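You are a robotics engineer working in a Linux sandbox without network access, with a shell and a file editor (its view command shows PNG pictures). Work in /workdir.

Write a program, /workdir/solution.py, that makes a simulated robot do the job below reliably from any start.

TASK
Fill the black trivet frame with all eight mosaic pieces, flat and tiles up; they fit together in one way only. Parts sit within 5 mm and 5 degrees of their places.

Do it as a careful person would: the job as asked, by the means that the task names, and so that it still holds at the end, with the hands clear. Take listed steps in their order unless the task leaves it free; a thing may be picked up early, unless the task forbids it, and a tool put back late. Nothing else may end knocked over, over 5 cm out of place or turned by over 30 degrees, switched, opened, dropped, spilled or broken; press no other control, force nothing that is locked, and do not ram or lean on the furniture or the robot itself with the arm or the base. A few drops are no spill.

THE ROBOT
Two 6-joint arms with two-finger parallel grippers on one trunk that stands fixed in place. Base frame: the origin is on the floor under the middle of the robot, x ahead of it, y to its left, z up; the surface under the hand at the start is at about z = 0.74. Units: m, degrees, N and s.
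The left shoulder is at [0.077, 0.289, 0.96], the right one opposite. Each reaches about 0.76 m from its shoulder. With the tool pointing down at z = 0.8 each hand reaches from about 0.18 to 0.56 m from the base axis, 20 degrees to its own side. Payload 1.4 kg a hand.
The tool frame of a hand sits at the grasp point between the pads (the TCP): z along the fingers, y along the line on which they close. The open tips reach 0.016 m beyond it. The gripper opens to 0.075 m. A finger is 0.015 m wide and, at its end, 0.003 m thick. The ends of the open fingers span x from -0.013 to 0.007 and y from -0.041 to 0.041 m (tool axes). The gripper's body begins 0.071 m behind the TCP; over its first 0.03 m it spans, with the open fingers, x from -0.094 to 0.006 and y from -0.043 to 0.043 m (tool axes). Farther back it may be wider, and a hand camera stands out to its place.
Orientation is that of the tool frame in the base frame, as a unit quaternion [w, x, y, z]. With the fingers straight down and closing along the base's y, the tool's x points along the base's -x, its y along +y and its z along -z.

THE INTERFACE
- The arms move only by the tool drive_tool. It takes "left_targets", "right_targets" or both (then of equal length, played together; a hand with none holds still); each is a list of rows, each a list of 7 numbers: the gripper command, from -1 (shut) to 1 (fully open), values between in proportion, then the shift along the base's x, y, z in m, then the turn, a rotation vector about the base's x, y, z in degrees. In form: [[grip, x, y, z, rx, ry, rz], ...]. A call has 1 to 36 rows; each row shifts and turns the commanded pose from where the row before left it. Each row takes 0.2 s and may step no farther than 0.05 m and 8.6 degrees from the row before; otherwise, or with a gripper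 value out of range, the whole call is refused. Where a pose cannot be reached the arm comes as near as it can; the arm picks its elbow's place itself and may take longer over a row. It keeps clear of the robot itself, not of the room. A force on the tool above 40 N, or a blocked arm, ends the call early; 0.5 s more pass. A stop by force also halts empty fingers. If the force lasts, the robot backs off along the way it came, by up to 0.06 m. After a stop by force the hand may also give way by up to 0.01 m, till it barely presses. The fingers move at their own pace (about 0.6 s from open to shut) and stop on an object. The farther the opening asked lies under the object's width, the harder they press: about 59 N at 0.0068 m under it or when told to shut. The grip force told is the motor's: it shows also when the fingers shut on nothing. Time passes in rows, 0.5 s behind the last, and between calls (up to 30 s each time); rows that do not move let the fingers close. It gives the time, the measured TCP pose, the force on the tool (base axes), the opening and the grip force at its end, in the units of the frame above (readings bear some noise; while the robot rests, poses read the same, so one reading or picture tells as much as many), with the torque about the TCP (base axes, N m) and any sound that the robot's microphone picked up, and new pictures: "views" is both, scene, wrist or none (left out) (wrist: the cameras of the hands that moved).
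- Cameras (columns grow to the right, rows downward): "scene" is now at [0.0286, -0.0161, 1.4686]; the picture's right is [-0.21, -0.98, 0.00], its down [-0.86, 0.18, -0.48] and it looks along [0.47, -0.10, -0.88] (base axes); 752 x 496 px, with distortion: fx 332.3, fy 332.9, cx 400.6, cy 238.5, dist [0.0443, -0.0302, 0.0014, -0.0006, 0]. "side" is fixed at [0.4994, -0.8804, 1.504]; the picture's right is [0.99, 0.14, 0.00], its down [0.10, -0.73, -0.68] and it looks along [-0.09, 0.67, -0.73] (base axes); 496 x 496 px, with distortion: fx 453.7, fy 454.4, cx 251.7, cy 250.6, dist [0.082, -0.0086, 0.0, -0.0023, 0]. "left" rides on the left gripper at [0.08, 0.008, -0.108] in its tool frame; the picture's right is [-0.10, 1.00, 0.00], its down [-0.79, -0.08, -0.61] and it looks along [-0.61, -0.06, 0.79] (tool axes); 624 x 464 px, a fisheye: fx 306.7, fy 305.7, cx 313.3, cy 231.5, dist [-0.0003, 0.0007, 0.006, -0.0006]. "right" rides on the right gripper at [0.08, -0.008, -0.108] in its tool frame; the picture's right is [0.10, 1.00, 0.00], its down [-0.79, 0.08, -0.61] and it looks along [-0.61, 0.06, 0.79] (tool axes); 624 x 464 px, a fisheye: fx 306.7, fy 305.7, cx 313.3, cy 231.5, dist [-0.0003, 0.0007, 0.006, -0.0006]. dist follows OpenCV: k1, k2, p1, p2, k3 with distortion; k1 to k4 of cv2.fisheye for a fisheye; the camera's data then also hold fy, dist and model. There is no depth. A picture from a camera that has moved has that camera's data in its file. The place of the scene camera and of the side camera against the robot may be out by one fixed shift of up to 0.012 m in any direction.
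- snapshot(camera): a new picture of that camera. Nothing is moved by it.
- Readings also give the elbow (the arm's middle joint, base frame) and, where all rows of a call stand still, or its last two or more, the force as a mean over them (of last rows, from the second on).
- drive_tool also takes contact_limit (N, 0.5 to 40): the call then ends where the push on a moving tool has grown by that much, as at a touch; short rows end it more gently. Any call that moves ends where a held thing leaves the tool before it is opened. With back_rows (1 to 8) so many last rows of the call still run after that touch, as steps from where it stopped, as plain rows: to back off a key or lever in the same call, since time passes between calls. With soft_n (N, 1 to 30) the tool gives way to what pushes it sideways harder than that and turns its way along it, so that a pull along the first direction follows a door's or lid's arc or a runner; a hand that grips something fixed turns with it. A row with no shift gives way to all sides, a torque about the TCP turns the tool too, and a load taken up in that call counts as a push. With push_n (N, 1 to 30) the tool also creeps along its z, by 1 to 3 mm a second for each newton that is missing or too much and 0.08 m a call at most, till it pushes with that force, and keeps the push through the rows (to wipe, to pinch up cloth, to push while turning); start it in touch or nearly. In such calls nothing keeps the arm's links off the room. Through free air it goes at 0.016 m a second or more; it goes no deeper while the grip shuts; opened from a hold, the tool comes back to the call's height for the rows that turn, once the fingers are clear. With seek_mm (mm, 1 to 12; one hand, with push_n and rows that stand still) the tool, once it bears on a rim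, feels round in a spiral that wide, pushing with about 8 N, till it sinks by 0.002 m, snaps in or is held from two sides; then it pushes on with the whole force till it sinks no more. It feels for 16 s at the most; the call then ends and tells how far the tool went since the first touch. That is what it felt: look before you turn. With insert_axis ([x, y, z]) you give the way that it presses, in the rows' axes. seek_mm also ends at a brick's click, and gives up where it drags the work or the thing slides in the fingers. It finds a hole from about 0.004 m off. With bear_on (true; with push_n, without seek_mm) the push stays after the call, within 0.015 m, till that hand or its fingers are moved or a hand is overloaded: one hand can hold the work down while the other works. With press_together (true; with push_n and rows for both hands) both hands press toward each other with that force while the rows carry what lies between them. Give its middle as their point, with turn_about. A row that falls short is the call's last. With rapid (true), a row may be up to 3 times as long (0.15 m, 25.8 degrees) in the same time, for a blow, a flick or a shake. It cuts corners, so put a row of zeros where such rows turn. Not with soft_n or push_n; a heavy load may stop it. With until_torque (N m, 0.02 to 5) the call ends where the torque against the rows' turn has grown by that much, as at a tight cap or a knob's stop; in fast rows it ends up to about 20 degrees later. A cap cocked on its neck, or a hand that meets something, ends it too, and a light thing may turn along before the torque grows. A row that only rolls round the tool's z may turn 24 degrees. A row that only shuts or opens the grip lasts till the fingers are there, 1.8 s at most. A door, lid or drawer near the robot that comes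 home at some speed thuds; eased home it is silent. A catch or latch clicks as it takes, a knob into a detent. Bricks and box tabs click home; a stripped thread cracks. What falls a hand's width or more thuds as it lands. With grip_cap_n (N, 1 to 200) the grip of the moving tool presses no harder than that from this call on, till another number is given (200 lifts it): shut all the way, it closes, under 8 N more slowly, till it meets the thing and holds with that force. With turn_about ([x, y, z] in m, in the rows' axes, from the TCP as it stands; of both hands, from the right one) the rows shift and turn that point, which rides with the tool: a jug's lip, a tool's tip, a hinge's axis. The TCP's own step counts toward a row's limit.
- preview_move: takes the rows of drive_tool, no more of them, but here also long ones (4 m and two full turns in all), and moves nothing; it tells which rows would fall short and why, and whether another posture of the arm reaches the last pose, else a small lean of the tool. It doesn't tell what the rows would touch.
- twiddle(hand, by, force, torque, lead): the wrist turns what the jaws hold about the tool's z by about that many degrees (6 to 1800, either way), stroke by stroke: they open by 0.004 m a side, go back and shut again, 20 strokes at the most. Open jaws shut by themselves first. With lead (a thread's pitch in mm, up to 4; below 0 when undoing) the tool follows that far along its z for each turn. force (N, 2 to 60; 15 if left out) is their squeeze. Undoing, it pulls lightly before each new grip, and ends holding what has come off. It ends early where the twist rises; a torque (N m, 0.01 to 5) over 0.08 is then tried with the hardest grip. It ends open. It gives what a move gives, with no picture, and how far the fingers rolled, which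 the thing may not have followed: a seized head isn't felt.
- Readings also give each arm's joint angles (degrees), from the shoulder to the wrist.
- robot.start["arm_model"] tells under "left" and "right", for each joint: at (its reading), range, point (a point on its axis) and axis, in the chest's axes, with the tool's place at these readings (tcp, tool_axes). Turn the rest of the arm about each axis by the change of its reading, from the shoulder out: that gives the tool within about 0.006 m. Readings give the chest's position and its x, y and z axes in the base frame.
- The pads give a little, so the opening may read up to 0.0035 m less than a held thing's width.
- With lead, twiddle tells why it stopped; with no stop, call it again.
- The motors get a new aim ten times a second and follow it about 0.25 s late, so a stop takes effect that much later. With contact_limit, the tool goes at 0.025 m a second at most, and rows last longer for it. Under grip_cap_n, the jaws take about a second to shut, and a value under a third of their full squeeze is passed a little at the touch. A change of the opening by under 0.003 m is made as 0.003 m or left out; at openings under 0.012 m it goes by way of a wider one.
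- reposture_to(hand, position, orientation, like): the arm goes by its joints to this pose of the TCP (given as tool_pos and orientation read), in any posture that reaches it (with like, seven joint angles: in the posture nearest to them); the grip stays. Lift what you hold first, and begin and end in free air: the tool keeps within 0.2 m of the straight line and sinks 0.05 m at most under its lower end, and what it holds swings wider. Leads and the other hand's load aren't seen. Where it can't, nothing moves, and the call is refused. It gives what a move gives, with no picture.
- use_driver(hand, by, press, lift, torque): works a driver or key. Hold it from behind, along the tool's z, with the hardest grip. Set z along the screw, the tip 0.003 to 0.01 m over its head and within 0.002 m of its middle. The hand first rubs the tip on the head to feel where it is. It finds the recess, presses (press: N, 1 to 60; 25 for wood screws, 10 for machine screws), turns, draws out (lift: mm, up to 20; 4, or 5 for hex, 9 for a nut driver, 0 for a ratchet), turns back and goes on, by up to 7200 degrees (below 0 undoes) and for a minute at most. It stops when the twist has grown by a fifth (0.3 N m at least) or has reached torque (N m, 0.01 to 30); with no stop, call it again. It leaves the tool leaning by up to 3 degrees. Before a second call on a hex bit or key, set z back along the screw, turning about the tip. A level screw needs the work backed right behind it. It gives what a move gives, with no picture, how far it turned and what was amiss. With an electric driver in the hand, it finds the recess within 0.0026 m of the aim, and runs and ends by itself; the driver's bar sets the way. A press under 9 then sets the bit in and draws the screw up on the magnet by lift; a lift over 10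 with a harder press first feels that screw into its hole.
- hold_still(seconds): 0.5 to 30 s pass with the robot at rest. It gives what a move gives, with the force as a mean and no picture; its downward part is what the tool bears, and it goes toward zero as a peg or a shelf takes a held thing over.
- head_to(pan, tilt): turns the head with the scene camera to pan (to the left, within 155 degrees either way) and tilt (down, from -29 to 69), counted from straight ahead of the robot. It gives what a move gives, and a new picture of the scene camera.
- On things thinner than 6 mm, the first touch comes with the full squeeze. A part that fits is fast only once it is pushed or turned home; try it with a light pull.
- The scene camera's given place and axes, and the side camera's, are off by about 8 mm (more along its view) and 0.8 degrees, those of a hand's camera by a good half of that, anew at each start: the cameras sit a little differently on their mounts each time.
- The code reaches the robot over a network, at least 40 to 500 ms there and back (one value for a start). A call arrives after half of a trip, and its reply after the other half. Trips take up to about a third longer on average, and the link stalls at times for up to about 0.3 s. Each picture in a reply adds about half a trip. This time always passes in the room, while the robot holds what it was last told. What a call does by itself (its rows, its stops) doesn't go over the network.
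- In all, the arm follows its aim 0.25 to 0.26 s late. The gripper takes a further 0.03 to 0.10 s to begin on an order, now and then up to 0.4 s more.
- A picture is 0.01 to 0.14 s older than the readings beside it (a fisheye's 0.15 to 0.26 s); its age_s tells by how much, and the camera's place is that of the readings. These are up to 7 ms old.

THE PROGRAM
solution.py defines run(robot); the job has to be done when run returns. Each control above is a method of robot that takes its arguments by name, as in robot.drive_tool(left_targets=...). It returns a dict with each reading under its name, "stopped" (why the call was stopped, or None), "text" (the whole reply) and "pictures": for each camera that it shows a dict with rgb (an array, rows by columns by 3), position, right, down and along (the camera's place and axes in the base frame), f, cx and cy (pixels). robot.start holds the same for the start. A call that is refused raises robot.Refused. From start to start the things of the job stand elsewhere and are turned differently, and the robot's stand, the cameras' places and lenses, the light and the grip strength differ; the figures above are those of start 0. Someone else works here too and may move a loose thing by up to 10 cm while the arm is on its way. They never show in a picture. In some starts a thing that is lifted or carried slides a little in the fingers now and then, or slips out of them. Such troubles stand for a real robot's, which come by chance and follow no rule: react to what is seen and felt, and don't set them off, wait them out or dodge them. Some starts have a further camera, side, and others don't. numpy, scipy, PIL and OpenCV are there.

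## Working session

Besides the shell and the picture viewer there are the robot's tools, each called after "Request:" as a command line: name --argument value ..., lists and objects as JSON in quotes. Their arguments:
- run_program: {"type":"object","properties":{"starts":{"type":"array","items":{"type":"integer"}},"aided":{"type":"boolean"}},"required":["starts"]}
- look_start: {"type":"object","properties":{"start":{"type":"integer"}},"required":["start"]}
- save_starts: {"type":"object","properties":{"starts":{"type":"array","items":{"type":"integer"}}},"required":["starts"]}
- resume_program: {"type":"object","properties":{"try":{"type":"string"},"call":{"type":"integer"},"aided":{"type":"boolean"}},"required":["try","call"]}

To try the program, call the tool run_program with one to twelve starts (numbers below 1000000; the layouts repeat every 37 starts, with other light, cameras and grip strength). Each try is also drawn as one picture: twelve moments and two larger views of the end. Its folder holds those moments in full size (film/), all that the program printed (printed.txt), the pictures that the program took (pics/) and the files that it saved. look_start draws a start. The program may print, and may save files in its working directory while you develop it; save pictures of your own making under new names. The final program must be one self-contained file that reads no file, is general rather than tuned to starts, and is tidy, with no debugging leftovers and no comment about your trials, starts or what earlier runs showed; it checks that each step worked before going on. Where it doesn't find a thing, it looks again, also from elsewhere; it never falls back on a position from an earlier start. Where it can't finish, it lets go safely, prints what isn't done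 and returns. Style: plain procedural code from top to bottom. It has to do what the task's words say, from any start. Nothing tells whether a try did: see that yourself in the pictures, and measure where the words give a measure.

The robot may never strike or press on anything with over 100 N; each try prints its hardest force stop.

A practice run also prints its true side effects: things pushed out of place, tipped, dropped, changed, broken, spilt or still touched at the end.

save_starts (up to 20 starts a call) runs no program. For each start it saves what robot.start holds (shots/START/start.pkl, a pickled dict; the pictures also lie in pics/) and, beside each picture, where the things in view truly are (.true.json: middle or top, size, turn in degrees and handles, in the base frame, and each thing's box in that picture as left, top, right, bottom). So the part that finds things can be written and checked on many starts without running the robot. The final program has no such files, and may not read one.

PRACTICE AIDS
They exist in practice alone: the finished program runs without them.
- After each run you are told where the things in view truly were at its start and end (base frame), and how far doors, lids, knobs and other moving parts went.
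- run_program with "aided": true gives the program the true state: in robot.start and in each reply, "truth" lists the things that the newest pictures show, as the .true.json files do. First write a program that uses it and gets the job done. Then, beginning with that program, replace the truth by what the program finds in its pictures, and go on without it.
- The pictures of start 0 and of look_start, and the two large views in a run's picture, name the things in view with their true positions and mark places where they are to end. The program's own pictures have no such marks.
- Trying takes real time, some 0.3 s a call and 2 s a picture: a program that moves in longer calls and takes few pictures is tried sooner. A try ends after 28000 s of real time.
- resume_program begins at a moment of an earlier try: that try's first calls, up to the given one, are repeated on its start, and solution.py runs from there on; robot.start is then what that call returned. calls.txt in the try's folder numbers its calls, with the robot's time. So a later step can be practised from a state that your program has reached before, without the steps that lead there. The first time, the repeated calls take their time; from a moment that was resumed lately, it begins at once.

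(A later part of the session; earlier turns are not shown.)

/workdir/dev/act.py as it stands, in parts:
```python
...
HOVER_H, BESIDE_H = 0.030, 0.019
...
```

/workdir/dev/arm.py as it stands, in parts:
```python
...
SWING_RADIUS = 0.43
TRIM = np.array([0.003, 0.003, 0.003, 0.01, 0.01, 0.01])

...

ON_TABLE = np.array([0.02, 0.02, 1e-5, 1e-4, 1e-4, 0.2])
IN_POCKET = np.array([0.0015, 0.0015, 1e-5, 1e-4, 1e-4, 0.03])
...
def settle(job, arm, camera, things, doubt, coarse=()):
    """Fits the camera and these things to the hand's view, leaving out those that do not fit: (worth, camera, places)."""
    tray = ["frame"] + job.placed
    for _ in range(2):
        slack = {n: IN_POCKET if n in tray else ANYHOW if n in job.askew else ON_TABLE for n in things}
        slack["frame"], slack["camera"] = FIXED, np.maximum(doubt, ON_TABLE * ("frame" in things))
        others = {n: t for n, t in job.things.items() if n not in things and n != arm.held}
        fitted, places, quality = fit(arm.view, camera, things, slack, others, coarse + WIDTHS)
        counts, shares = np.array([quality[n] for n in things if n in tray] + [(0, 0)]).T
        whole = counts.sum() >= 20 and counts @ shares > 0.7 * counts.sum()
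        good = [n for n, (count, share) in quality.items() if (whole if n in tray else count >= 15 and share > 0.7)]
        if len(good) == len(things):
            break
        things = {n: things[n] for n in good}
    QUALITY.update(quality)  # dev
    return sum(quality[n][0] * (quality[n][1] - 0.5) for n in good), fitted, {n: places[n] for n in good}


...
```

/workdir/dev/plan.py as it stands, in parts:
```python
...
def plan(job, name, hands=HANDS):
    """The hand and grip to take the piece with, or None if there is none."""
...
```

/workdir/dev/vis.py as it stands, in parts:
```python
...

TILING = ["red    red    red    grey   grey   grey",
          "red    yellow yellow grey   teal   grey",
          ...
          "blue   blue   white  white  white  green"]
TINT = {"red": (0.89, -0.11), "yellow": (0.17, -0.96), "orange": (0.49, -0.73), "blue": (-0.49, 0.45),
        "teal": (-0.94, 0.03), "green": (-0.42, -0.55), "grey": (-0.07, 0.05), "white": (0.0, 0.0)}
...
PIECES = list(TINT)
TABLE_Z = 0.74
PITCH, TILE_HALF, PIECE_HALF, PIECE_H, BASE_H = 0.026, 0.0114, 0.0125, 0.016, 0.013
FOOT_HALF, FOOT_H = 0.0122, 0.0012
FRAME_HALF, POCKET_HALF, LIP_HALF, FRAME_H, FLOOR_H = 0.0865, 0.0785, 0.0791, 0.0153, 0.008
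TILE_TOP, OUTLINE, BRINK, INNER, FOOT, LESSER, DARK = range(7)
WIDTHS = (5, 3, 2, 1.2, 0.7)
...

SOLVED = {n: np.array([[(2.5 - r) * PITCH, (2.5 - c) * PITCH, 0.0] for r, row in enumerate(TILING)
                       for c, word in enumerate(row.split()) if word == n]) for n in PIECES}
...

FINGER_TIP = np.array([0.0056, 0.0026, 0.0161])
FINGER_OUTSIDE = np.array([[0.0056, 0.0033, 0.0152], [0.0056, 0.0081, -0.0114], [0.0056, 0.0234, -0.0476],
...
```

```bash
cd /workdir && cat dev/plan.py
```

```text
from arm import *
# ---------------------------------------------------------------- choosing grips and routes

ORDER = ["white", "green", "teal", "orange", "grey", "yellow", "red", "blue"]
GRIP_DEPTH = 0.007
LEANS = np.radians([5, 15, 22, 28, 34, 40])
FINGER = np.array([[x, y * thick, z] for z, back, thick in ((0.016, -0.0034, 0.0033), (0.008, -0.011, 0.0046),
                                                            (0.0, -0.018, 0.006), (-0.012, -0.03, 0.0085))
                   for x in (0.0056, (0.0056 + back) / 2, back) for y in (0, 1)])
SHUT_FINGERS = np.array([[x, y * (0.0026 + 0.19 * up), 0.016 - up] for up in np.arange(0, 0.025, 0.002)
                         for x in (0.0056, -0.0034 - 0.92 * up) for y in (-1, 1)])
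HAND_HULL = np.array([[x, y, -0.071] for x in (-0.094, 0.006) for y in (-0.043, 0.043)]
                     + [[x, y, z] for x, z in ((0.094, -0.094), (0.11, -0.118)) for y in (-0.028, 0.028)])
PLATE_EDGE = 0.16
GROUND_STEP = 0.005
PUSH_STEP, PUSH_STEPS, TIP_RADIUS, STAND_OFF, FRICTION_ANGLE = 0.002, 45, 0.004, 0.003, 0.45
RELAY_COST = 2.5


def finger_points(*openings):
    one = np.concatenate([FINGER + [0, opening / 2, 0] for opening in openings])
    return np.r_[one, one * [1, -1, 1]]


def footprint(name):
    return (np.zeros((1, 3)), np.full((1, 3), FRAME_HALF)) if name == "frame" else boxes_of(name)


def clearance(points, things):
    """How far the nearest of these points stays from the things."""
    least = 1.0
    for name, place in things.items():
        middles, halves = boxes_of(name)
        outside = np.abs(apply(inverse(place), points)[:, None] - middles) - halves
        least = min(least, outside.max(-1).min())
    return least


def headroom(points, things):
    """How far these points can sink before one of them meets a thing or the table."""
    least = (points[:, 2] - TABLE_Z).min()
    for name, place in things.items():
        middles, halves = boxes_of(name)
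        outside = np.abs(apply(inverse(place), points)[:, None] - middles)[..., :2] - halves[:, :2]
        above = outside.max(-1).min(-1) < 0.002
        if above.any():
            least = min(least, apply(inverse(place), points[above])[:, 2].min() - 2 * halves[0, 2])
    return least


def grips_of(name):
    """Ways to hold a piece: the tool's poses in the piece's frame, the widths gripped, and how awkward each is."""
    cells, grips = CELLS[name], []
    earlier = {n: pose(HOME[n] - HOME[name] + UP * TABLE_Z) for n in ORDER[:ORDER.index(name)]}
    for quarter, (ahead, across) in enumerate(zip(AXES, PITCH * np.roll(AXES, -1, 0))):
        runs = [(c + (n - 1) / 2 * across, n) for c in cells for n in (1, 2)
                if has_cell(name, c + (n - 1) * across) and not has_cell(name, c - across)
                and not has_cell(name, c + n * across)]
        runs += [((a + b) / 2, n) for a, n in runs for b, m in runs
                 if n == m and np.linalg.norm(b - a - PITCH * ahead) < 0.001]
        for middle, count in runs:
            lever = np.sqrt(np.mean(((cells - middle) ** 2).sum(1)))
            for lean in LEANS:
                rotation = tool_turn(quarter * np.pi / 2, lean)
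                tip = middle - ahead * (0.007 - 0.008 * lean) + UP * (PIECE_H - GRIP_DEPTH)
                grip, width = pose(tip - rotation @ TIP, rotation), count * PITCH - 0.001
                hemmed = headroom(apply(grip, finger_points(width, width + 0.01)) + UP * TABLE_Z, earlier) < 0
                grips.append((grip, width, (lever / 0.035) ** 2 + abs((cells.mean(0) - middle) @ ahead) / 0.03
                              + (np.degrees(lean) - 12) ** 2 / 250 + hemmed))
    return tuple(np.array(column) for column in zip(*grips))


GRIPS = {n: grips_of(n) for n in PIECES}
FACES = {n: [(i, side) for i, cell in enumerate(CELLS[n]) for side in AXES if not has_cell(n, cell + PITCH * side)]
         for n in PIECES}


def others_than(job, name):
    return {n: t for n, t in job.things.items() if n != name}


def in_frame(job, name, place):
    """The middles of the piece's cells, along the frame's sides from its middle."""
    return apply(inverse(job.things["frame"]) @ place, CELLS[name])[:, :2]


def over_frame(job, name):
    return np.abs(in_frame(job, name, job.things[name])).max(1).min() < FRAME_HALF


def heights(name, place):
    """How high the underside of each of the piece's cells is above the table."""
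    return apply(place, CELLS[name])[:, 2] - TABLE_Z


def seat_of(frame, name):
    return frame @ pose(HOME[name] + UP * FLOOR_H)


def inward_of(name):
    """The way in the frame that leads away from the rims which the piece's seat lies against."""
    edge = 2.4 * PITCH
    return (SOLVED[name].min(0) < -edge) * 1.0 - (SOLVED[name].max(0) > edge)


def off_plate(tools):
    """How far the hand and its camera stay ahead of the plate on which the arms stand."""
    return (tools[..., 0, :3] @ HAND_HULL.T).min(-1) + tools[..., 0, 3] - PLATE_EDGE


def reach_cost(arm, tools):
    """How awkward these true tool poses are for the arm; infinite where it cannot take them."""
    tools = as_read(arm, tools)
    margin = leeway(arm, tools)
    roll = np.degrees(wrap(heading(tools) - bearing(arm, tools)))
    wrist = tools[..., :3, 3] - 0.24 * tools[..., :3, 2] - arm.axis
    cramped, ahead = ramp(np.linalg.norm(wrist[..., :2], axis=-1), 0.24, 0.14), off_plate(tools)
    costs = ((roll / 90) ** 2 + 6 * ramp(margin, 0.042, 0.006) ** 2 + 6 * cramped ** 2
             + 3 * ramp(ahead, 0.035, 0.008) ** 2)
    return np.where((margin > 0.006) & (ahead > 0.008), costs, np.inf)


def seating_costs(arm, name, frame):
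    """For each grip, how awkward it is to seat the piece with it."""
    grips, _, awkward = GRIPS[name]
    return reach_cost(arm, seat_of(frame, name) @ grips) + awkward


def choose_quarter(job):
    """Turns the map's frame by the quarter that puts the pieces' seats best within reach."""
    frames = [job.things["frame"] @ flat([0, 0, 0], q * np.pi / 2) for q in range(4)]
    costs = [sum(min(50, *(seating_costs(arm, n, frame).min() for arm in job.arms.values())) for n in PIECES)
             for frame in frames]
    arm = min(job.arms.values(), key=lambda a: distance_from(a, frames[0]))
    costs = [c + 2 * abs(radial(arm, pose(f[:3, 3], DOWN)) @ f[:3, 1]) for c, f in zip(costs, frames)]
    LOG("quarter", np.round(costs, 1))
    job.things["frame"] = frames[int(np.argmin(costs))]


def bare_ground(job, points):
    """How far each point lies from the table's edge and from things that are no part of the job."""
    return sample(job.ground, (points[..., 1::-1] - job.ground_origin[::-1]) / GROUND_STEP)


def room_at(job, name, points):
    """How much of the table is free for this piece around each point."""
    room = bare_ground(job, points) - 0.012
    for other, place in others_than(job, name).items():
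        middles, halves = footprint(other)
        outside = np.maximum(np.abs(apply(inverse(place), points)[..., None, :] - middles) - halves, 0)[..., :2]
        room = np.minimum(room, np.linalg.norm(outside, axis=-1).min(-1) - (0 if other in job.checked else 0.008))
    return room


def free_spots(job, name):
    """Poses on the bare table where the piece could be set down for a new grip, and what speaks against each."""
    points = np.array([[x, y, TABLE_Z] for x in np.arange(0.24, 0.56, 0.02) for y in np.arange(-0.56, 0.4, 0.02)])
    room = room_at(job, name, points) - np.linalg.norm(CELLS[name], axis=1).max() - 0.018
    spots = [(flat(p, yaw), 3 * ramp(r, 0.04, 0.005) ** 2 + 8 * ramp(p[0], 0.44, 0.6) ** 2)
             for p, r in zip(points, room) if r > 0.005 for yaw in np.radians(np.arange(0, 360, 30))]
    return tuple(np.array(column) for column in zip(*spots)) if spots else (np.zeros((0, 4, 4)), np.zeros(0))


def routes(job, name):
    """For each hand and grip, the cost of getting the held piece to its seat, and the spot to set it down on first
    (None if it can be seated at once)."""
    grips, _, awkward = GRIPS[name]
    spots, against = free_spots(job, name)
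    direct = {h: seating_costs(arm, name, job.things["frame"]) + job.shunned[name, h] for h, arm in job.arms.items()}
    if not len(spots):
        return {h: (direct[h], [None] * len(grips)) for h in HANDS}
    at_spots = {h: reach_cost(arm, spots[:, None] @ grips) + 0.2 * awkward for h, arm in job.arms.items()}
    onward = direct
    for _ in range(2):
        worth = np.minimum(*((at_spots[h] + onward[h]).min(1) for h in HANDS)) + against + RELAY_COST
        by_spot = {h: at_spots[h] + worth[:, None] for h in HANDS}
        onward = {h: np.minimum(direct[h], by_spot[h].min(0)) for h in HANDS}
    via = {h: [None if d <= o else spots[i] for d, o, i in zip(direct[h], onward[h], by_spot[h].argmin(0))]
           for h in HANDS}
    return {h: (onward[h], via[h]) for h in HANDS}


def plan(job, name, hands=HANDS):
    """The hand and grip to take the piece with, or None if there is none."""
    grips, widths, awkward = GRIPS[name]
    tools, others, onward = job.things[name] @ grips, others_than(job, name), routes(job, name)
    room = np.array([clearance(apply(t, finger_points(w, w + 0.014)), others) for t, w in zip(tools, widths)])
    tight = np.where(room > 0.001, 4 * ramp(room, 0.008, 0.001) ** 2, np.inf)
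    costs = np.array([reach_cost(job.arms[h], tools) + tight + 0.2 * awkward + job.shunned[name, h] + onward[h][0]
                      for h in hands])
    row, grip = np.unravel_index(costs.argmin(), costs.shape)
    if np.isinf(costs[row, grip]):
        return None
    LOG("plan", name, hands[row], grip, "lean %d" % np.degrees(LEANS[grip % len(LEANS)]), "cost %.1f" % costs[row, grip],
        "direct" if onward[hands[row]][1][grip] is None else onward[hands[row]][1][grip][:2, 3])
    return SimpleNamespace(arm=job.arms[hands[row]], grip=grip, spot=onward[hands[row]][1][grip])


# ---------------------------------------------------------------- choosing pushes

def pose_beside(job, arm, name, edge, normal):
    """The tool's pose with its shut fingertips dipped beside this point of a piece's top edge: (cost, pose)."""
    perched = heights(name, job.things[name]).max() > 0.011
    depth = min(0.007, edge[2] - TABLE_Z - perched * (FLOOR_H + PIECE_H + 0.001))
    out, options = np.arctan2(*(edge - arm.axis)[[1, 0]]), [(np.inf, None)]
    for roll, lean in itertools.product((0, -45, 45, -90, 90), range(5, 58, 4) if depth > 0.002 else ()):
        rotation = turn(UP * out) @ turn([0, -np.radians(lean), 0]) @ tool_turn(np.radians(roll), 0)
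        fingers = SHUT_FINGERS @ rotation.T
        tip = fingers[fingers[:, 2].argmin()]
        sunk = fingers[fingers[:, 2] < tip[2] + depth]
        middle = (sunk.min(0) + sunk.max(0)) / 2 * [1, 1, 0]
        origin = edge - middle + (STAND_OFF - ((sunk - middle) @ normal).min()) * normal - (tip[2] + depth) * UP
        tool = pose(origin, rotation)
        hull, margin = apply(tool, HAND_HULL), min(leeway(arm, as_read(arm, tool)), off_plate(tool))
        if margin > 0.0035 and hull[:, 2].min() > TABLE_Z + 0.022 and clearance(fingers + origin, job.things) > 0:
            slope = (tip @ normal - (sunk @ normal).min()) / depth
            cost = (slope + (0.007 - depth) / 0.004 + (lean / 50) ** 2 + abs(roll) / 400
                    + 0.4 * ramp(margin, 0.02, 0.003) + 1.5 * ramp(bare_ground(job, hull), 0.02, 0).mean())
            options.append((cost, tool))
    return min(options, key=lambda option: option[0])


def slid(name, place, tips, ways):
    """For fingertips that start at these points and move these ways: the places of the piece's cells, step by step."""
    plane = np.array([1, 1j, 0])
    tips, ways, cells = tips @ plane, ways @ plane, (CELLS[name] - CELLS[name].mean(0)) @ plane
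    middle = np.full(len(tips), apply(place, CELLS[name].mean(0)) @ plane)
    spin, spread, track = np.full(len(tips), np.exp(1j * yaw_of(place))), np.mean(np.abs(cells) ** 2), []
    for _ in range(PUSH_STEPS):
        tips = tips + PUSH_STEP * ways
        local = ((tips - middle) / spin)[:, None] - cells
        apart = local - local.real.clip(-PIECE_HALF, PIECE_HALF) - 1j * local.imag.clip(-PIECE_HALF, PIECE_HALF)
        apart = apart[np.arange(len(tips)), np.abs(apart).argmin(1)] * spin + 1e-9
        inward, swing = -apart / np.abs(apart), 1j * (tips - middle)
        force = ways - swing * (swing.conj() * ways).real / (spread + np.abs(swing) ** 2)
        force = inward * np.exp(1j * np.angle(force / inward).clip(-FRICTION_ANGLE, FRICTION_ANGLE))
        twist = (swing.conj() * force).real / spread
        amount = np.maximum(TIP_RADIUS - np.abs(apart), 0) / np.maximum(((force + swing * twist) / inward).real, 0.3)
        middle, spin = middle + amount * force, spin * np.exp(1j * amount * twist)
        track.append(middle[:, None] + spin[:, None] * cells)
    track = np.stack(track, 1)
    return np.stack([track.real, track.imag, np.full(track.shape, TABLE_Z)], -1)


def choose_push(job, arm, name, costs_of):
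    """The tool's pose beside the piece and its stroke from there that leave the piece best off by costs_of."""
    place, slants = job.things[name], np.radians(np.arange(-50, 51, 10))
    present, best = costs_of(job, arm, name, apply(place, CELLS[name])[None])[0], (0.05, None, None)
    for (index, side), along in itertools.product(FACES[name], (0, -0.005, 0.005)):
        edge = apply(place, CELLS[name][index] + PIECE_HALF * side + along * np.cross(UP, side) + PIECE_H * UP)
        normal = turn(UP * yaw_of(place)) @ side
        awkward, tool = pose_beside(job, arm, name, edge, normal)
        if tool is None:
            continue
        ways, aside = turn(UP * slants[:, None]) @ -normal, 0.004 * np.cross(UP, normal)
        starts = [edge + (TIP_RADIUS + STAND_OFF) * normal + k * aside for k in (-1, 0, 1)]
        tracks = np.array([slid(name, place, np.tile(start, (len(ways), 1)), ways) for start in starts])
        strokes = (ways[:, None] * PUSH_STEP * np.arange(1, PUSH_STEPS + 1)[:, None]).reshape(-1, 3)
        tools = np.array([shifted(tool, stroke) for stroke in strokes])
        doubt = 0.1 * (awkward + 150 * abs(along) + slants[:, None] ** 2)
        gains = (present - costs_of(job, arm, name, tracks).mean(0)) / (1 + doubt)
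        gains = gains.ravel() * (np.minimum(leeway(arm, as_read(arm, tools)), off_plate(tools)) > 0.003)
        if gains.max() > best[0]:
            best = (gains.max(), tool, strokes[gains.argmax()])
    if best[1] is None:
        raise Trouble("the fingertips cannot get at " + name)
    return best[1:]


def into_reach(job, arm, name, track):
    """What speaks against each place along a piece's track: being far off, hard to hook, or near other things."""
    plane = np.array([1, 1j, 0])
    cells, (indices, sides) = (track - arm.axis) @ plane, map(np.array, zip(*FACES[name]))
    normals = (cells[..., 1:2] - cells[..., :1]) / ((CELLS[name][1] - CELLS[name][0]) @ plane) * (sides @ plane)
    edges = cells[..., indices] + PIECE_HALF * normals
    hook = (np.abs(edges) + 0.08 * (1 - np.cos(np.angle(normals / edges)))).min(-1)
    far, nearest = np.abs(cells).mean(-1), np.abs(cells).min(-1)
    rooms = room_at(job, name, track).min(-1)
    crushed = ramp(rooms - np.minimum(rooms[..., :1], 0.008), 0, -0.012)
    return (18 * ramp((far + nearest) / 2, 0.48, 0.78) + 8 * ramp(hook, 0.71, 0.8) + 8 * ramp(nearest, 0.3, 0.2)
            + (0.5 + 3 * ramp(far, 0.68, 0.6)) * ramp(rooms, 0.04, 0) + 0.15 * np.cumsum(crushed, -1))


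def onto_seat(job, arm, name, track):
    """What speaks against each place along a piece's track: being off its seat, which is sought a little downhill."""
    frame, slope = job.things["frame"], job.things[name][:3, 2] * [1, 1, 0]
    aim = apply(frame, SOLVED[name] + 0.001 * inward_of(name)) + 0.002 * slope / (np.linalg.norm(slope) + 0.03)
    return np.sqrt(((track - aim)[..., :2] ** 2).sum(-1).mean(-1)) / 0.0007
```

```bash
cd /workdir && cat dev/act.py; cat dev/shim.py
```

```text
from plan import *
def SAVE(job): pass  # dev
# ---------------------------------------------------------------- the survey

WORK_ZONE = (0.16, 0.86, -0.78, 0.56)


def map_ground(job, view, camera):
    """Notes for each place on the table how far it is from the edge and from things that are no part of the job."""
    xs, ys = np.arange(*WORK_ZONE[:2], GROUND_STEP), np.arange(*WORK_ZONE[2:], GROUND_STEP)
    grid = np.stack([*np.meshgrid(xs, ys, indexing="ij"), np.full((len(xs), len(ys)), TABLE_Z)], -1)
    bare = sample(view["table"], project(view, apply(inverse(camera), grid))) > 0.3
    for name, place in job.things.items():
        middles, halves = footprint(name)
        bare |= (np.abs(apply(inverse(place), grid)[..., None, :] - middles) - halves)[..., :2].max(-1).min(-1) < 0.025
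    bare = cv2.morphologyEx(bare.astype(np.uint8), cv2.MORPH_CLOSE, np.ones((3, 3)))
    job.ground = cv2.distanceTransform(np.pad(bare, 1), cv2.DIST_L2, 5)[1:-1, 1:-1] * GROUND_STEP
    job.ground_origin = grid[0, 0, :2]


def overviews(job):
    """Views of the table, each with its camera's pose: from the head, from the side, and from both hands."""
    for arm in job.arms.values():
        park(job, arm)
    for pan in (-12, -35, 12):
        picture = job.robot.head_to(pan=pan, tilt=58)["pictures"]["scene"]
        yield make_view(picture), camera_pose(picture)
    if "side" in job.robot.start["pictures"]:
        picture = job.robot.snapshot(camera="side")["pictures"]["side"]
        yield make_view(picture), camera_pose(picture)
    for arm in job.arms.values():
        for way in np.radians([30, -5, -40]) * arm.side:
            spot = arm.axis + [0.36 * np.cos(way), 0.36 * np.sin(way), TABLE_Z + 0.2]
            travel(job, arm, pose(spot, tool_turn(way, np.radians(10))))
            yield hand_view(job, arm), true_tool(arm) @ arm.mount
        park(job, arm)


def survey(job):
    """Draws the map anew: finds the frame with what is in it, and the loose pieces."""
    tray = {n: job.things[n] for n in ["frame"] + job.placed if n in job.things}
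    scores = {n: 0.5 for n in ["frame"] + PIECES if n not in job.placed}
    sure = {n: (0.66 if n == "frame" else 0.74) + 0.03 * job.losses for n in scores}
    job.things, job.checked, job.ground = dict(tray), set(), None
    for view, camera in overviews(job):
        for name in [n for n in scores if scores[n] < sure[n]]:
            if name in tray:
                found = match(view, camera, tray, tray[name], 0.15, np.radians(np.arange(-40, 41, 8)), 0.006)[1]
                score, found = match(view, camera, found, found[name], 0.008, np.radians(np.arange(-6, 7, 2)), 0.002)
                score += 0.15
            else:
                score, found = search(view, camera, name, WORK_ZONE)
            if score > scores[name]:
                LOG("survey", name, "%.2f" % score, found[name][:2, 3] * 100, "%.0f" % np.degrees(yaw_of(found[name])))
                scores[name] = score
                job.things.update(found)
        if job.ground is None:
            map_ground(job, view, camera)
        if all(scores[n] >= sure[n] for n in scores):
            break
    if "frame" not in job.things:
        raise Trouble("the frame is nowhere to be seen")
    job.askew = {n for n in scores if n in PIECES and n in job.things and over_frame(job, n)}
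    job.stale = False


def nearest_arm(job, name):
    return min(job.arms.values(), key=lambda arm: distance_from(arm, job.things[name]))


def inspect(job, name, height=0.1):
    """Looks at a thing from close by with the nearer hand; returns that arm."""
    arm, place = nearest_arm(job, name), job.things[name]
    call_on(job, arm)
    arm.opening = OPEN_WIDTH
    way = np.arctan2(*(place[:3, 3] - arm.axis)[[1, 0]])
    lean = 0.15 + 0.3 * ramp(distance_from(arm, place), 0.45, 0.65)
    travel(job, arm, pose([*place[:2, 3], TABLE_Z + height], tool_turn(way, lean)))
    sight(job, arm, name, 0.05)
    return arm


def sight(job, arm, name, reach=0.012):
    """Looks with the hand's camera, wider and wider till this thing is made out."""
    if name in look(job, arm, reach):
        return
    if name == "frame":
        if any(name in look(job, arm, span) for span in (0.05, 0.13)):
            return
    else:
        if name in job.askew and see_askew(job, arm, name, reach):
            return
        x, y = job.things[name][:2, 3]
        score, found = search(arm.view, true_tool(arm) @ arm.mount, name, (x - 0.16, x + 0.16, y - 0.16, y + 0.16))
        job.things.update(found if score > 0.45 else {})
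        if name in look(job, arm) or see_askew(job, arm, name, 0.015):
            return
    job.stale = True
    job.losses += 1
    raise Trouble("lost sight of " + name)


def see_askew(job, arm, name, reach):
    """Measures in the hand's last view a piece that may lie at any height and slant; tells whether it was made out."""
    camera, others, last = true_tool(arm) @ arm.mount, others_than(job, name), job.things[name]
    slack, best = {"camera": FIXED, name: ANYHOW}, (0, last)
    slants = [np.zeros(3)] + [s * a for s in (0.13, 0.3) for a in AXES]
    guesses = [last] + [pose([*last[:2, 3], TABLE_Z + height], turn(slant) @ turn(UP * yaw_of(last)))
                        for slant in slants for height in (0.008, 0.016, 0.024)]
    for guess in guesses:
        score, found = 1.0, {name: guess}
        if guess is not last:
            score, found = match(arm.view, camera, found, flat(guess[:3, 3], 0), reach + 0.015,
                                 np.radians(np.arange(-15, 16, 5)), 0.002)
        if score > 0.35:
            _, found, quality = fit(arm.view, camera, found, slack, others)
            count, share = quality[name]
            best = max(best, (share * (count >= 15), found[name]), key=lambda b: b[0])
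        if best[0] > 0.85:
            break
    LOG("askew", name, "%.2f" % best[0], "heights", heights(name, best[1]) * 1e3)
    if best[0] > 0.65:
        job.things[name] = best[1]
        job.askew.add(name)
    return best[0] > 0.65


# ---------------------------------------------------------------- taking and setting down

def carried(arm):
    return true_tool(arm) @ arm.hold


def check_hold(job, arm):
    """Makes sure that the piece is still in the fingers."""
    if arm.width < arm.gripped - 0.004:
        name, job.stale = arm.held, True
        let_go(job, arm)
        raise Trouble(name + " slipped out of the fingers")


def let_go(job, arm):
    """Opens the fingers a little and draws the hand up."""
    job.things[arm.held], arm.held = carried(arm), None
    set_opening(job, arm, min(arm.gripped + 0.01, OPEN_WIDTH))
    rise(job, arm, 0.045)


def pick(job, name, choice):
    """Grips the piece and lifts it; returns the choice of grip and route as it stands after a close look."""
    arm, (grips, widths, _) = choice.arm, GRIPS[name]
    call_on(job, arm)
    arm.opening = OPEN_WIDTH
    travel(job, arm, shifted(job.things[name] @ grips[choice.grip], UP * 0.07))
    sight(job, arm, name, 0.05)
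    choice = plan(job, name, [arm.hand])
    if choice is None:
        raise Trouble("no grip on " + name)
    grip, width = grips[choice.grip], widths[choice.grip]
    job.shunned[name, arm.hand][choice.grip] += 0.7
    arm.opening = width + 0.016
    travel(job, arm, shifted(job.things[name] @ grip, UP * 0.024))
    for _ in range(4):
        sight(job, arm, name)
        goal = job.things[name] @ grip
        miss = gap(goal, true_tool(arm))
        LOG("  pick miss", miss * UNITS)
        if np.linalg.norm(miss[:2]) > 0.03 or np.linalg.norm(miss[3:]) > 0.3:
            raise Trouble(name + " is no longer where it was")
        if np.linalg.norm(miss[:2]) < 0.006 and np.linalg.norm(miss[3:]) < 0.06:
            break
        steer(job, arm, shifted(goal, UP * 0.018), tries=1)
    steer(job, arm, shifted(goal, UP * 0.012), tries=1)
    steer(job, arm, goal, across=0.002, upright=0.0012, contact_limit=14)
    miss = gap(inverse(job.things[name] @ grip) @ true_tool(arm) @ pose(TIP), pose(TIP))
    LOG("  at grasp", miss * UNITS)
    arm.hold = inverse(grip @ nudged(pose(TIP), miss * [1, 0, 1, 0, 1, 0]) @ pose(-TIP))
    set_opening(job, arm, 0)
    arm.held, arm.gripped = name, width
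    if abs(arm.width + 0.001 - width) > 0.003:
        let_go(job, arm)
        raise Trouble("missed the grip on " + name)
    job.askew.discard(name)
    rise(job, arm, 0.025)
    check_hold(job, arm)
    look(job, arm)
    return choice


def set_down(job, arm, spot):
    """Lays the held piece on the table."""
    travel(job, arm, shifted(spot, UP * 0.034) @ inverse(arm.hold))
    check_hold(job, arm)
    before = job.things["frame"]
    look(job, arm, 0.04)
    check_hold(job, arm)
    spot = shifted(spot, gap(job.things["frame"], before)[:3])
    if room_at(job, arm.held, apply(spot, CELLS[arm.held])).min() < 0.015:
        raise Trouble("the spot for " + arm.held + " is taken")
    steer(job, arm, shifted(spot, UP * 0.01) @ inverse(arm.hold), tries=1, contact_limit=14)
    steer(job, arm, shifted(spot, -UP * 0.002) @ inverse(arm.hold), across=1, upright=0.002, tries=2, contact_limit=12)
    name = arm.held
    LOG("  set down", heights(name, carried(arm)) * 1e3)
    let_go(job, arm)
    job.things[name] = flat([*job.things[name][:2, 3], TABLE_Z], yaw_of(job.things[name]))
    job.checked.discard(name)
    look(job, arm)


def put_aside(job, arm):
    """Lays the held piece on the handiest free spot."""
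    spots, against = free_spots(job, arm.held)
    costs = reach_cost(arm, spots @ inverse(arm.hold)) + against
    if not np.isfinite(costs).any():
        raise Trouble("no free spot for " + arm.held)
    set_down(job, arm, spots[costs.argmin()])


# ---------------------------------------------------------------- pushing a piece

def push(job, arm, name, costs_of):
    """Pushes a piece from the side with the shut fingertips."""
    arm.opening = 0
    tool, stroke = choose_push(job, arm, name, costs_of)
    for _ in range(3):
        travel(job, arm, shifted(tool, UP * 0.055))
        sight(job, arm, name)
        tool, stroke = choose_push(job, arm, name, costs_of)
        if np.linalg.norm(gap(tool, true_tool(arm))[3:]) < 0.35:
            break
    before = job.things[name]
    travel(job, arm, shifted(tool, UP * 0.022))
    look(job, arm)
    tool = shifted(tool, gap(job.things[name], before)[:3])
    steer(job, arm, shifted(tool, UP * 0.012), tries=1)
    steer(job, arm, tool, across=0.002, upright=0.0012, contact_limit=14)
    if np.linalg.norm(gap(tool, true_tool(arm))[:3]) > 0.006:
        rise(job, arm, 0.045)
        raise Trouble("the fingertips do not get beside " + name)
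    LOG("  push", name, "at", gap(true_tool(arm), tool) * UNITS, "by", stroke * 1e3, "tool z", tool[:3, 2] * 100)
    move(job, arm, shifted(arm.command, stroke), pace=0.006, contact_limit=25)
    LOG("  pushed", gap(true_tool(arm), tool) * UNITS)
    rise(job, arm, 0.045)
    job.things[name] = shifted(job.things[name], 0.6 * stroke)


def drag(job, name):
    """Slides a piece that cannot be gripped where it lies to a better place."""
    arm = inspect(job, name)
    if plan(job, name) is None:
        push(job, arm, name, into_reach)
        sight(job, arm, name, 0.05)


# ---------------------------------------------------------------- seating a piece

HOVER_H, BESIDE_H = 0.030, 0.019


def side_gaps(job, name, cells):
    """The gaps between cells at these places in the frame and each cell of the other pieces in it."""
    others = np.concatenate([in_frame(job, n, job.things[n]) for n in job.placed if n != name] + [np.ones((1, 2))])
    return np.abs(cells[..., None, :] - others).max(-1) - 2 * PIECE_HALF


def rim_gap(cells):
    return POCKET_HALF - PIECE_HALF - np.abs(cells).max()


def entry_of(job, name):
    """The pose in the frame, near the seat, at which the piece passes its neighbours most freely, and the gap there."""
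    line = np.arange(-0.009, 0.0091, 0.00025)
    shifts = np.stack(np.meshgrid(line, line), -1).reshape(-1, 1, 2)
    options = []
    for yaw in np.radians(np.arange(-3, 3.1, 1)):
        gaps = side_gaps(job, name, (CELLS[name] @ turn(UP * yaw).T + HOME[name])[:, :2] + shifts)
        risk = np.exp(-gaps / 0.001).sum((1, 2)) + (shifts ** 2).sum((1, 2)) / 0.012 ** 2 + (yaw / 0.08) ** 2
        i = risk.argmin()
        options.append((risk[i], flat(HOME[name] + np.r_[shifts[i, 0], 0], yaw), gaps[i].min()))
    return min(options, key=lambda option: option[0])[1:]


def watch(job, arm, reach=0.012):
    """Looks at the held piece and the frame; returns the piece's cells in the frame and their heights."""
    check_hold(job, arm)
    sight(job, arm, "frame", reach)
    check_hold(job, arm)
    place = carried(arm)
    return in_frame(job, arm.held, place), heights(arm.held, place)


def hold_at(job, arm, place, height, **options):
    """Brings the held piece to a pose in the frame at this height."""
    steer(job, arm, job.things["frame"] @ shifted(place, UP * height) @ inverse(arm.hold), **options)


def pass_neighbours(job, arm):
    """Lowers the held piece between its neighbours, to just above the rim."""
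    name = arm.held
    travel(job, arm, job.things["frame"] @ shifted(entry_of(job, name)[0], UP * 0.036) @ inverse(arm.hold))
    cells, levels = watch(job, arm, 0.05)
    for _ in range(30):
        entry, room = entry_of(job, name)
        free = side_gaps(job, name, cells).min()
        off = gap(carried(arm), job.things["frame"] @ entry)
        LOG("  enter", "free %.1f of %.1f" % (min(free, 1) * 1e3, min(room, 1) * 1e3), "off", off * UNITS, "levels", levels * 1e3)
        if levels.max() < 0.0222 and free > -0.001:
            return
        aimed = free > min(0.0018, room - 0.0006) and np.linalg.norm(off[:2]) < 0.006 and np.ptp(levels) < 0.0025
        if aimed:
            lower(job, arm, levels.mean() - BESIDE_H)
        else:
            if levels.min() < 0.026:
                rise(job, arm, HOVER_H - levels.min())
            hold_at(job, arm, entry, HOVER_H, across=max(0.0005, min(room, 0.003) / 2), upright=0.002)
        cells, levels = watch(job, arm)
    raise Trouble(name + " does not pass its neighbours")


def home_in(job, arm):
    """Pushes the held piece in from over the rim and lowers it as far as the fingers can go."""
    name = arm.held
    target = pose(HOME[name] + 0.0018 * inward_of(name))
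    cells, levels = in_frame(job, name, carried(arm)), heights(name, carried(arm))
    for attempt in range(12):
        off = np.abs(cells - apply(target, CELLS[name])[:, :2]).max()
        fingers = apply(true_tool(arm), finger_points(arm.gripped, arm.gripped + 0.01))
        depth = min(levels.min() - FLOOR_H, headroom(fingers, {n: job.things[n] for n in ["frame"] + job.placed}))
        LOG("  home", attempt, "rim %.1f off %.1f depth %.1f" % (rim_gap(cells) * 1e3, off * 1e3, depth * 1e3), "levels", levels * 1e3)
        inside, grace = levels.max() < FRAME_H - 0.002, 0.0003 * max(attempt - 2, 0)
        if not inside and (rim_gap(cells) < 0.0011 - grace or off > 0.0025 + grace):
            if levels.min() < 0.0165:
                rise(job, arm, BESIDE_H - levels.min())
            hold_at(job, arm, target, BESIDE_H, across=0.001, upright=0.0015, tries=3, contact_limit=15)
        elif depth > 0.002:
            lower(job, arm, depth)
        else:
            return
        cells, levels = watch(job, arm)
    raise Trouble(name + " does not get past the rim")


def off_seat(job, name, place):
    return np.abs(in_frame(job, name, place) - SOLVED[name][:, :2]).max()


def see_seated(job, arm, name):
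    """Tells whether the hand's last view shows the piece flat in its seat, and enters its place if so."""
    camera, guess = true_tool(arm) @ arm.mount, {name: seat_of(job.things["frame"], name)}
    guess = match(arm.view, camera, guess, guess[name], 0.006, np.radians([-3, 0, 3]), 0.0015)[1]
    _, found, quality = fit(arm.view, camera, guess, {"camera": FIXED, name: ON_TABLE}, others_than(job, name))
    cells, off, (count, share) = in_frame(job, name, found[name]), off_seat(job, name, found[name]), quality[name]
    LOG("  seated?", name, "%d/%.2f rim %.1f side %.1f off %.1f" % (count, share, rim_gap(cells) * 1e3, min(side_gaps(job, name, cells).min(), 0.099) * 1e3, off_seat(job, name, found[name]) * 1e3))
    if count < 15 or share < (0.55 if off < 0.003 else 0.72) or rim_gap(cells) < -0.0015 or off > 0.009:
        return False
    job.things.update(found)
    return True


def review(job, arm, names):
    """Sorts these pieces by the hand's last view into those in their seats and those askew; returns those made out."""
    seen = []
    for name in names:
        if see_seated(job, arm, name) or see_askew(job, arm, name, 0.005):
            place = job.things[name]
            job.placed = [n for n in job.placed if n != name]
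            if heights(name, place).max() < FLOOR_H + 0.003 and off_seat(job, name, place) < 0.009:
                job.things[name] = flat([*place[:2, 3], TABLE_Z + FLOOR_H], yaw_of(place))
                job.askew.discard(name)
                job.placed.append(name)
            seen.append(name)
    return seen


def seat(job, arm):
    """Puts the held piece in its place and checks that it lies there."""
    name = arm.held
    pass_neighbours(job, arm)
    home_in(job, arm)
    let_go(job, arm)
    job.things[name] = flat([*job.things[name][:2, 3], TABLE_Z + FLOOR_H], yaw_of(job.things[name]))
    job.askew.add(name)
    sight(job, arm, "frame")
    review(job, arm, [name])


def review_all(job):
    """Looks over all that is in the frame; returns the pieces that were not made out."""
    left = [n for n in ORDER if n in job.placed or n in job.askew]
    for height in (0.09, 0.06, 0.12):
        if left:
            seen = review(job, inspect(job, "frame", height), left)
            left = [n for n in left if n not in seen]
    return left


def nudge(job, name):
    """Pushes a piece that lies on the rim or on a neighbour toward its seat, so that it drops in."""
    review_all(job)
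    if name not in job.placed:
        arm = inspect(job, name, 0.06)
        review(job, arm, [name])
    if name not in job.placed:
        push(job, arm, name, onto_seat)
        sight(job, arm, "frame")
        review(job, arm, [name])


# ---------------------------------------------------------------- the job

MOST_STEPS, MOST_TROUBLES = 90, 25


def begin(robot):
    job = SimpleNamespace(robot=robot, arms={h: make_arm(robot.start, h) for h in HANDS}, things={}, placed=[],
                          checked=set(), askew=set(), stale=True, turned=False, losses=0, done=False,
                          nudges=dict.fromkeys(PIECES, 0),
                          shunned={(n, h): np.zeros(len(GRIPS[n][0])) for n in PIECES for h in HANDS})
    take_reply(job, robot.start)
    for arm in job.arms.values():
        calibrate(job, arm)
    return job


def bring(job, name):
    """Takes a piece one step nearer to its seat."""
    if name not in job.things:
        job.stale = True
        job.losses += 1
        raise Trouble(name + " is nowhere to be seen")
    if name in job.askew and off_seat(job, name, job.things[name]) < 0.015 and job.nudges[name] < 3:
        job.nudges[name] += 1
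        nudge(job, name)
        return
    job.nudges[name] = 0
    choice = plan(job, name)
    if choice is None:
        drag(job, name)
        return
    choice = pick(job, name, choice)
    if choice.spot is None:
        seat(job, choice.arm)
    else:
        set_down(job, choice.arm, choice.spot)


def last_check(job):
    """Looks over the filled frame; a piece that is not made out in it is to be sought anew."""
    unseen = review_all(job)
    job.placed = [n for n in job.placed if n not in unseen]
    job.done = len(job.placed) == len(PIECES)
    if unseen:
        job.stale = True
        raise Trouble("not made out in the frame: " + ", ".join(unseen))


def advance(job):
    """Does the next thing that the job needs."""
    holding = [arm for arm in job.arms.values() if arm.held]
    left = [n for n in ORDER if n not in job.placed]
    if holding:
        put_aside(job, holding[0])
    elif job.stale:
        survey(job)
    elif not job.turned:
        inspect(job, "frame")
        choose_quarter(job)
        job.turned = True
    elif left:
        bring(job, left[0])
    else:
        last_check(job)


def withdraw(job):
    """Lays down whatever is still held and takes both hands clear."""
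    for arm in job.arms.values():
        if arm.held:
            try:
                put_aside(job, arm)
            except Trouble:
                if arm.held:
                    lower(job, arm, headroom(apply(carried(arm), CELLS[arm.held]), others_than(job, arm.held)))
                    let_go(job, arm)
        park(job, arm)


def run(robot):
    job, troubles = begin(robot), 0
    for _ in range(MOST_STEPS):
        try:
            advance(job)
        except (Trouble, robot.Refused) as trouble:
            print("Trouble:", trouble)
            troubles += 1
        SAVE(job)
        if job.done or troubles > MOST_TROUBLES:
            break
    withdraw(job)
    missing = [n for n in ORDER if n not in job.placed]
    if job.done:
        print("Done: all eight pieces lie in the frame.")
    elif missing:
        print("Not done: these pieces are not in their seats:", ", ".join(missing))
    else:
        print("Not done: the last check of the filled frame.")
import sys; sys.path.insert(0,'/workdir/dev')
import hook, traceback, act
RESUME=None
def run(robot):
    sys.stdout=open("out.txt","w",buffering=1)
    robot=hook.install(robot,n0=RESUME[1] if RESUME else 0)
    if RESUME: act.begin=lambda robot: hook.load(robot,'/workdir/runs/%s/state_%d.pkl'%RESUME)
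    act.SAVE=hook.save; act.MOST_STEPS=50; act.MOST_TROUBLES=9
    try: act.run(robot)
    except Exception: traceback.print_exc(file=sys.stdout)
    print('calls',robot.n)
    hook.dump(robot)
```

```bash
cd /workdir && python - <<'EOF'
import re
def sub(path, a, b):
    s=open(path).read()
    assert s.count(a)==1, (path,a,s.count(a))
    open(path,'w').write(s.replace(a,b))
v='dev/vis.py'
sub(v,'TILING = ["red ','# The one way in which the pieces fill the frame, seen from above.\nTILING = ["red ')
sub(v,'TINT = {"red"','# Colours as (log red/green, log blue/green).\nTINT = {"red"')
sub(v,'TABLE_Z = 0.74\n','TABLE_Z = 0.74\n# Sizes in m: a cell is a tile on a wider base; the frame is a square wall around a raised floor.\n')
sub(v,'TILE_TOP, OUTLINE, BRINK','# Kinds of edges (the first three tell whether a fit is good), and the narrowing bands in pixels to seek them in.\nTILE_TOP, OUTLINE, BRINK')
sub(v,'SOLVED = {n:',"# Each piece's cells in the frame, its own origin in the frame, and its cells about that origin.\nSOLVED = {n:")
sub(v,'FINGER_TIP = np','# Outlines in the tool frame, with y counted from the inner face of a finger.\nFINGER_TIP = np')
a='dev/arm.py'
sub(a,'"""Fits the camera and these things to the hand\'s view, leaving out those that do not fit: (worth, camera, places)."""','"""Fits the camera and these things to the hand\'s view, dropping those that do not fit: (worth, camera, places)."""')
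sub(a,'TRIM = np.array','# The most by which a command is put beyond its goal to make up for friction.\nTRIM = np.array')
sub(a,'ON_TABLE = np.array','# How far a fit may shift (m) and turn (rad) a thing, along and about the base\'s axes.\nON_TABLE = np.array')
p='dev/plan.py'
sub(p,'ORDER = ["white"','# In this order a piece mostly meets its neighbours from one side only.\nORDER = ["white"')
sub(p,'FINGER = np.array([[x, y * thick','# Points on one finger, on both shut fingertips, and on the gripper\'s body and camera, in the tool frame.\nFINGER = np.array([[x, y * thick')
c='dev/act.py'
sub(c,'HOVER_H, BESIDE_H = 0.030, 0.019',"# Heights of a held piece's underside: above its neighbours, and between them but still above the rim.\nHOVER_H, BESIDE_H = 0.030, 0.019")
EOF
python dev/build.py && python -m pyflakes solution.py 2>&1 | head; grep -n "LOG\|KEEP\|SAVE\|dev\b\|truth\|open(" solution.py
```

```text
1574 lines; long: []
python3.13: No module named pyflakes
```

Request:
run_program --starts '[9]' --aided true

```text
start 9: the program ran to its end; ended at 587 s after 311 calls; force stops 0; side effects: none; picture: runs/030_start9/film.png
truly, at the start (base frame, m): trivet frame middle [0.501, -0.108, 0.747], turned -5.0 degrees; mosaic piece middle [0.353, -0.251, 0.748], turned -57.0 degrees; mosaic piece middle [0.461, 0.195, 0.748], turned -170.0 degrees; mosaic piece middle [0.603, -0.414, 0.748], turned -119.0 degrees; mosaic piece middle [0.321, -0.056, 0.748], turned 5.0 degrees; mosaic piece middle [0.466, -0.321, 0.748], turned -45.0 degrees; mosaic piece middle [0.593, 0.225, 0.748], turned 159.0 degrees; mosaic piece middle [0.409, -0.477, 0.748], turned -39.0 degrees; mosaic piece middle [0.466, 0.065, 0.748], turned 162.0 degrees
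truly, at the end (base frame, m): trivet frame middle [0.501, -0.108, 0.747], turned -5.0 degrees; mosaic piece middle [0.473, -0.13, 0.756], turned 175.0 degrees; mosaic piece middle [0.554, -0.097, 0.756], turned 175.0 degrees; mosaic piece middle [0.533, -0.16, 0.756], turned 175.0 degrees; mosaic piece middle [0.492, -0.067, 0.756], turned 175.0 degrees; mosaic piece middle [0.453, -0.063, 0.756], turned 174.0 degrees; mosaic piece middle [0.543, -0.071, 0.756], turned 175.0 degrees; mosaic piece middle [0.512, -0.12, 0.756], turned 175.0 degrees; mosaic piece middle [0.458, -0.141, 0.756], turned 175.0 degrees
truly, parts that move: gift carton back top flap turns from 90 (shut) to 0 (open) degrees: 0 at the start, 0 to 0 on the way, 0 at the end; gift carton front top flap turns from 90 (shut) to 0 (open) degrees: 0 at the start, 0 to 0 on the way, 0 at the end; gift carton left top flap turns from 90 (shut) to 0 (open) degrees: 0 at the start, 0 to 0 on the way, 0 at the end
Trouble: teal is no longer where it was
Done: all eight pieces lie in the frame.
```

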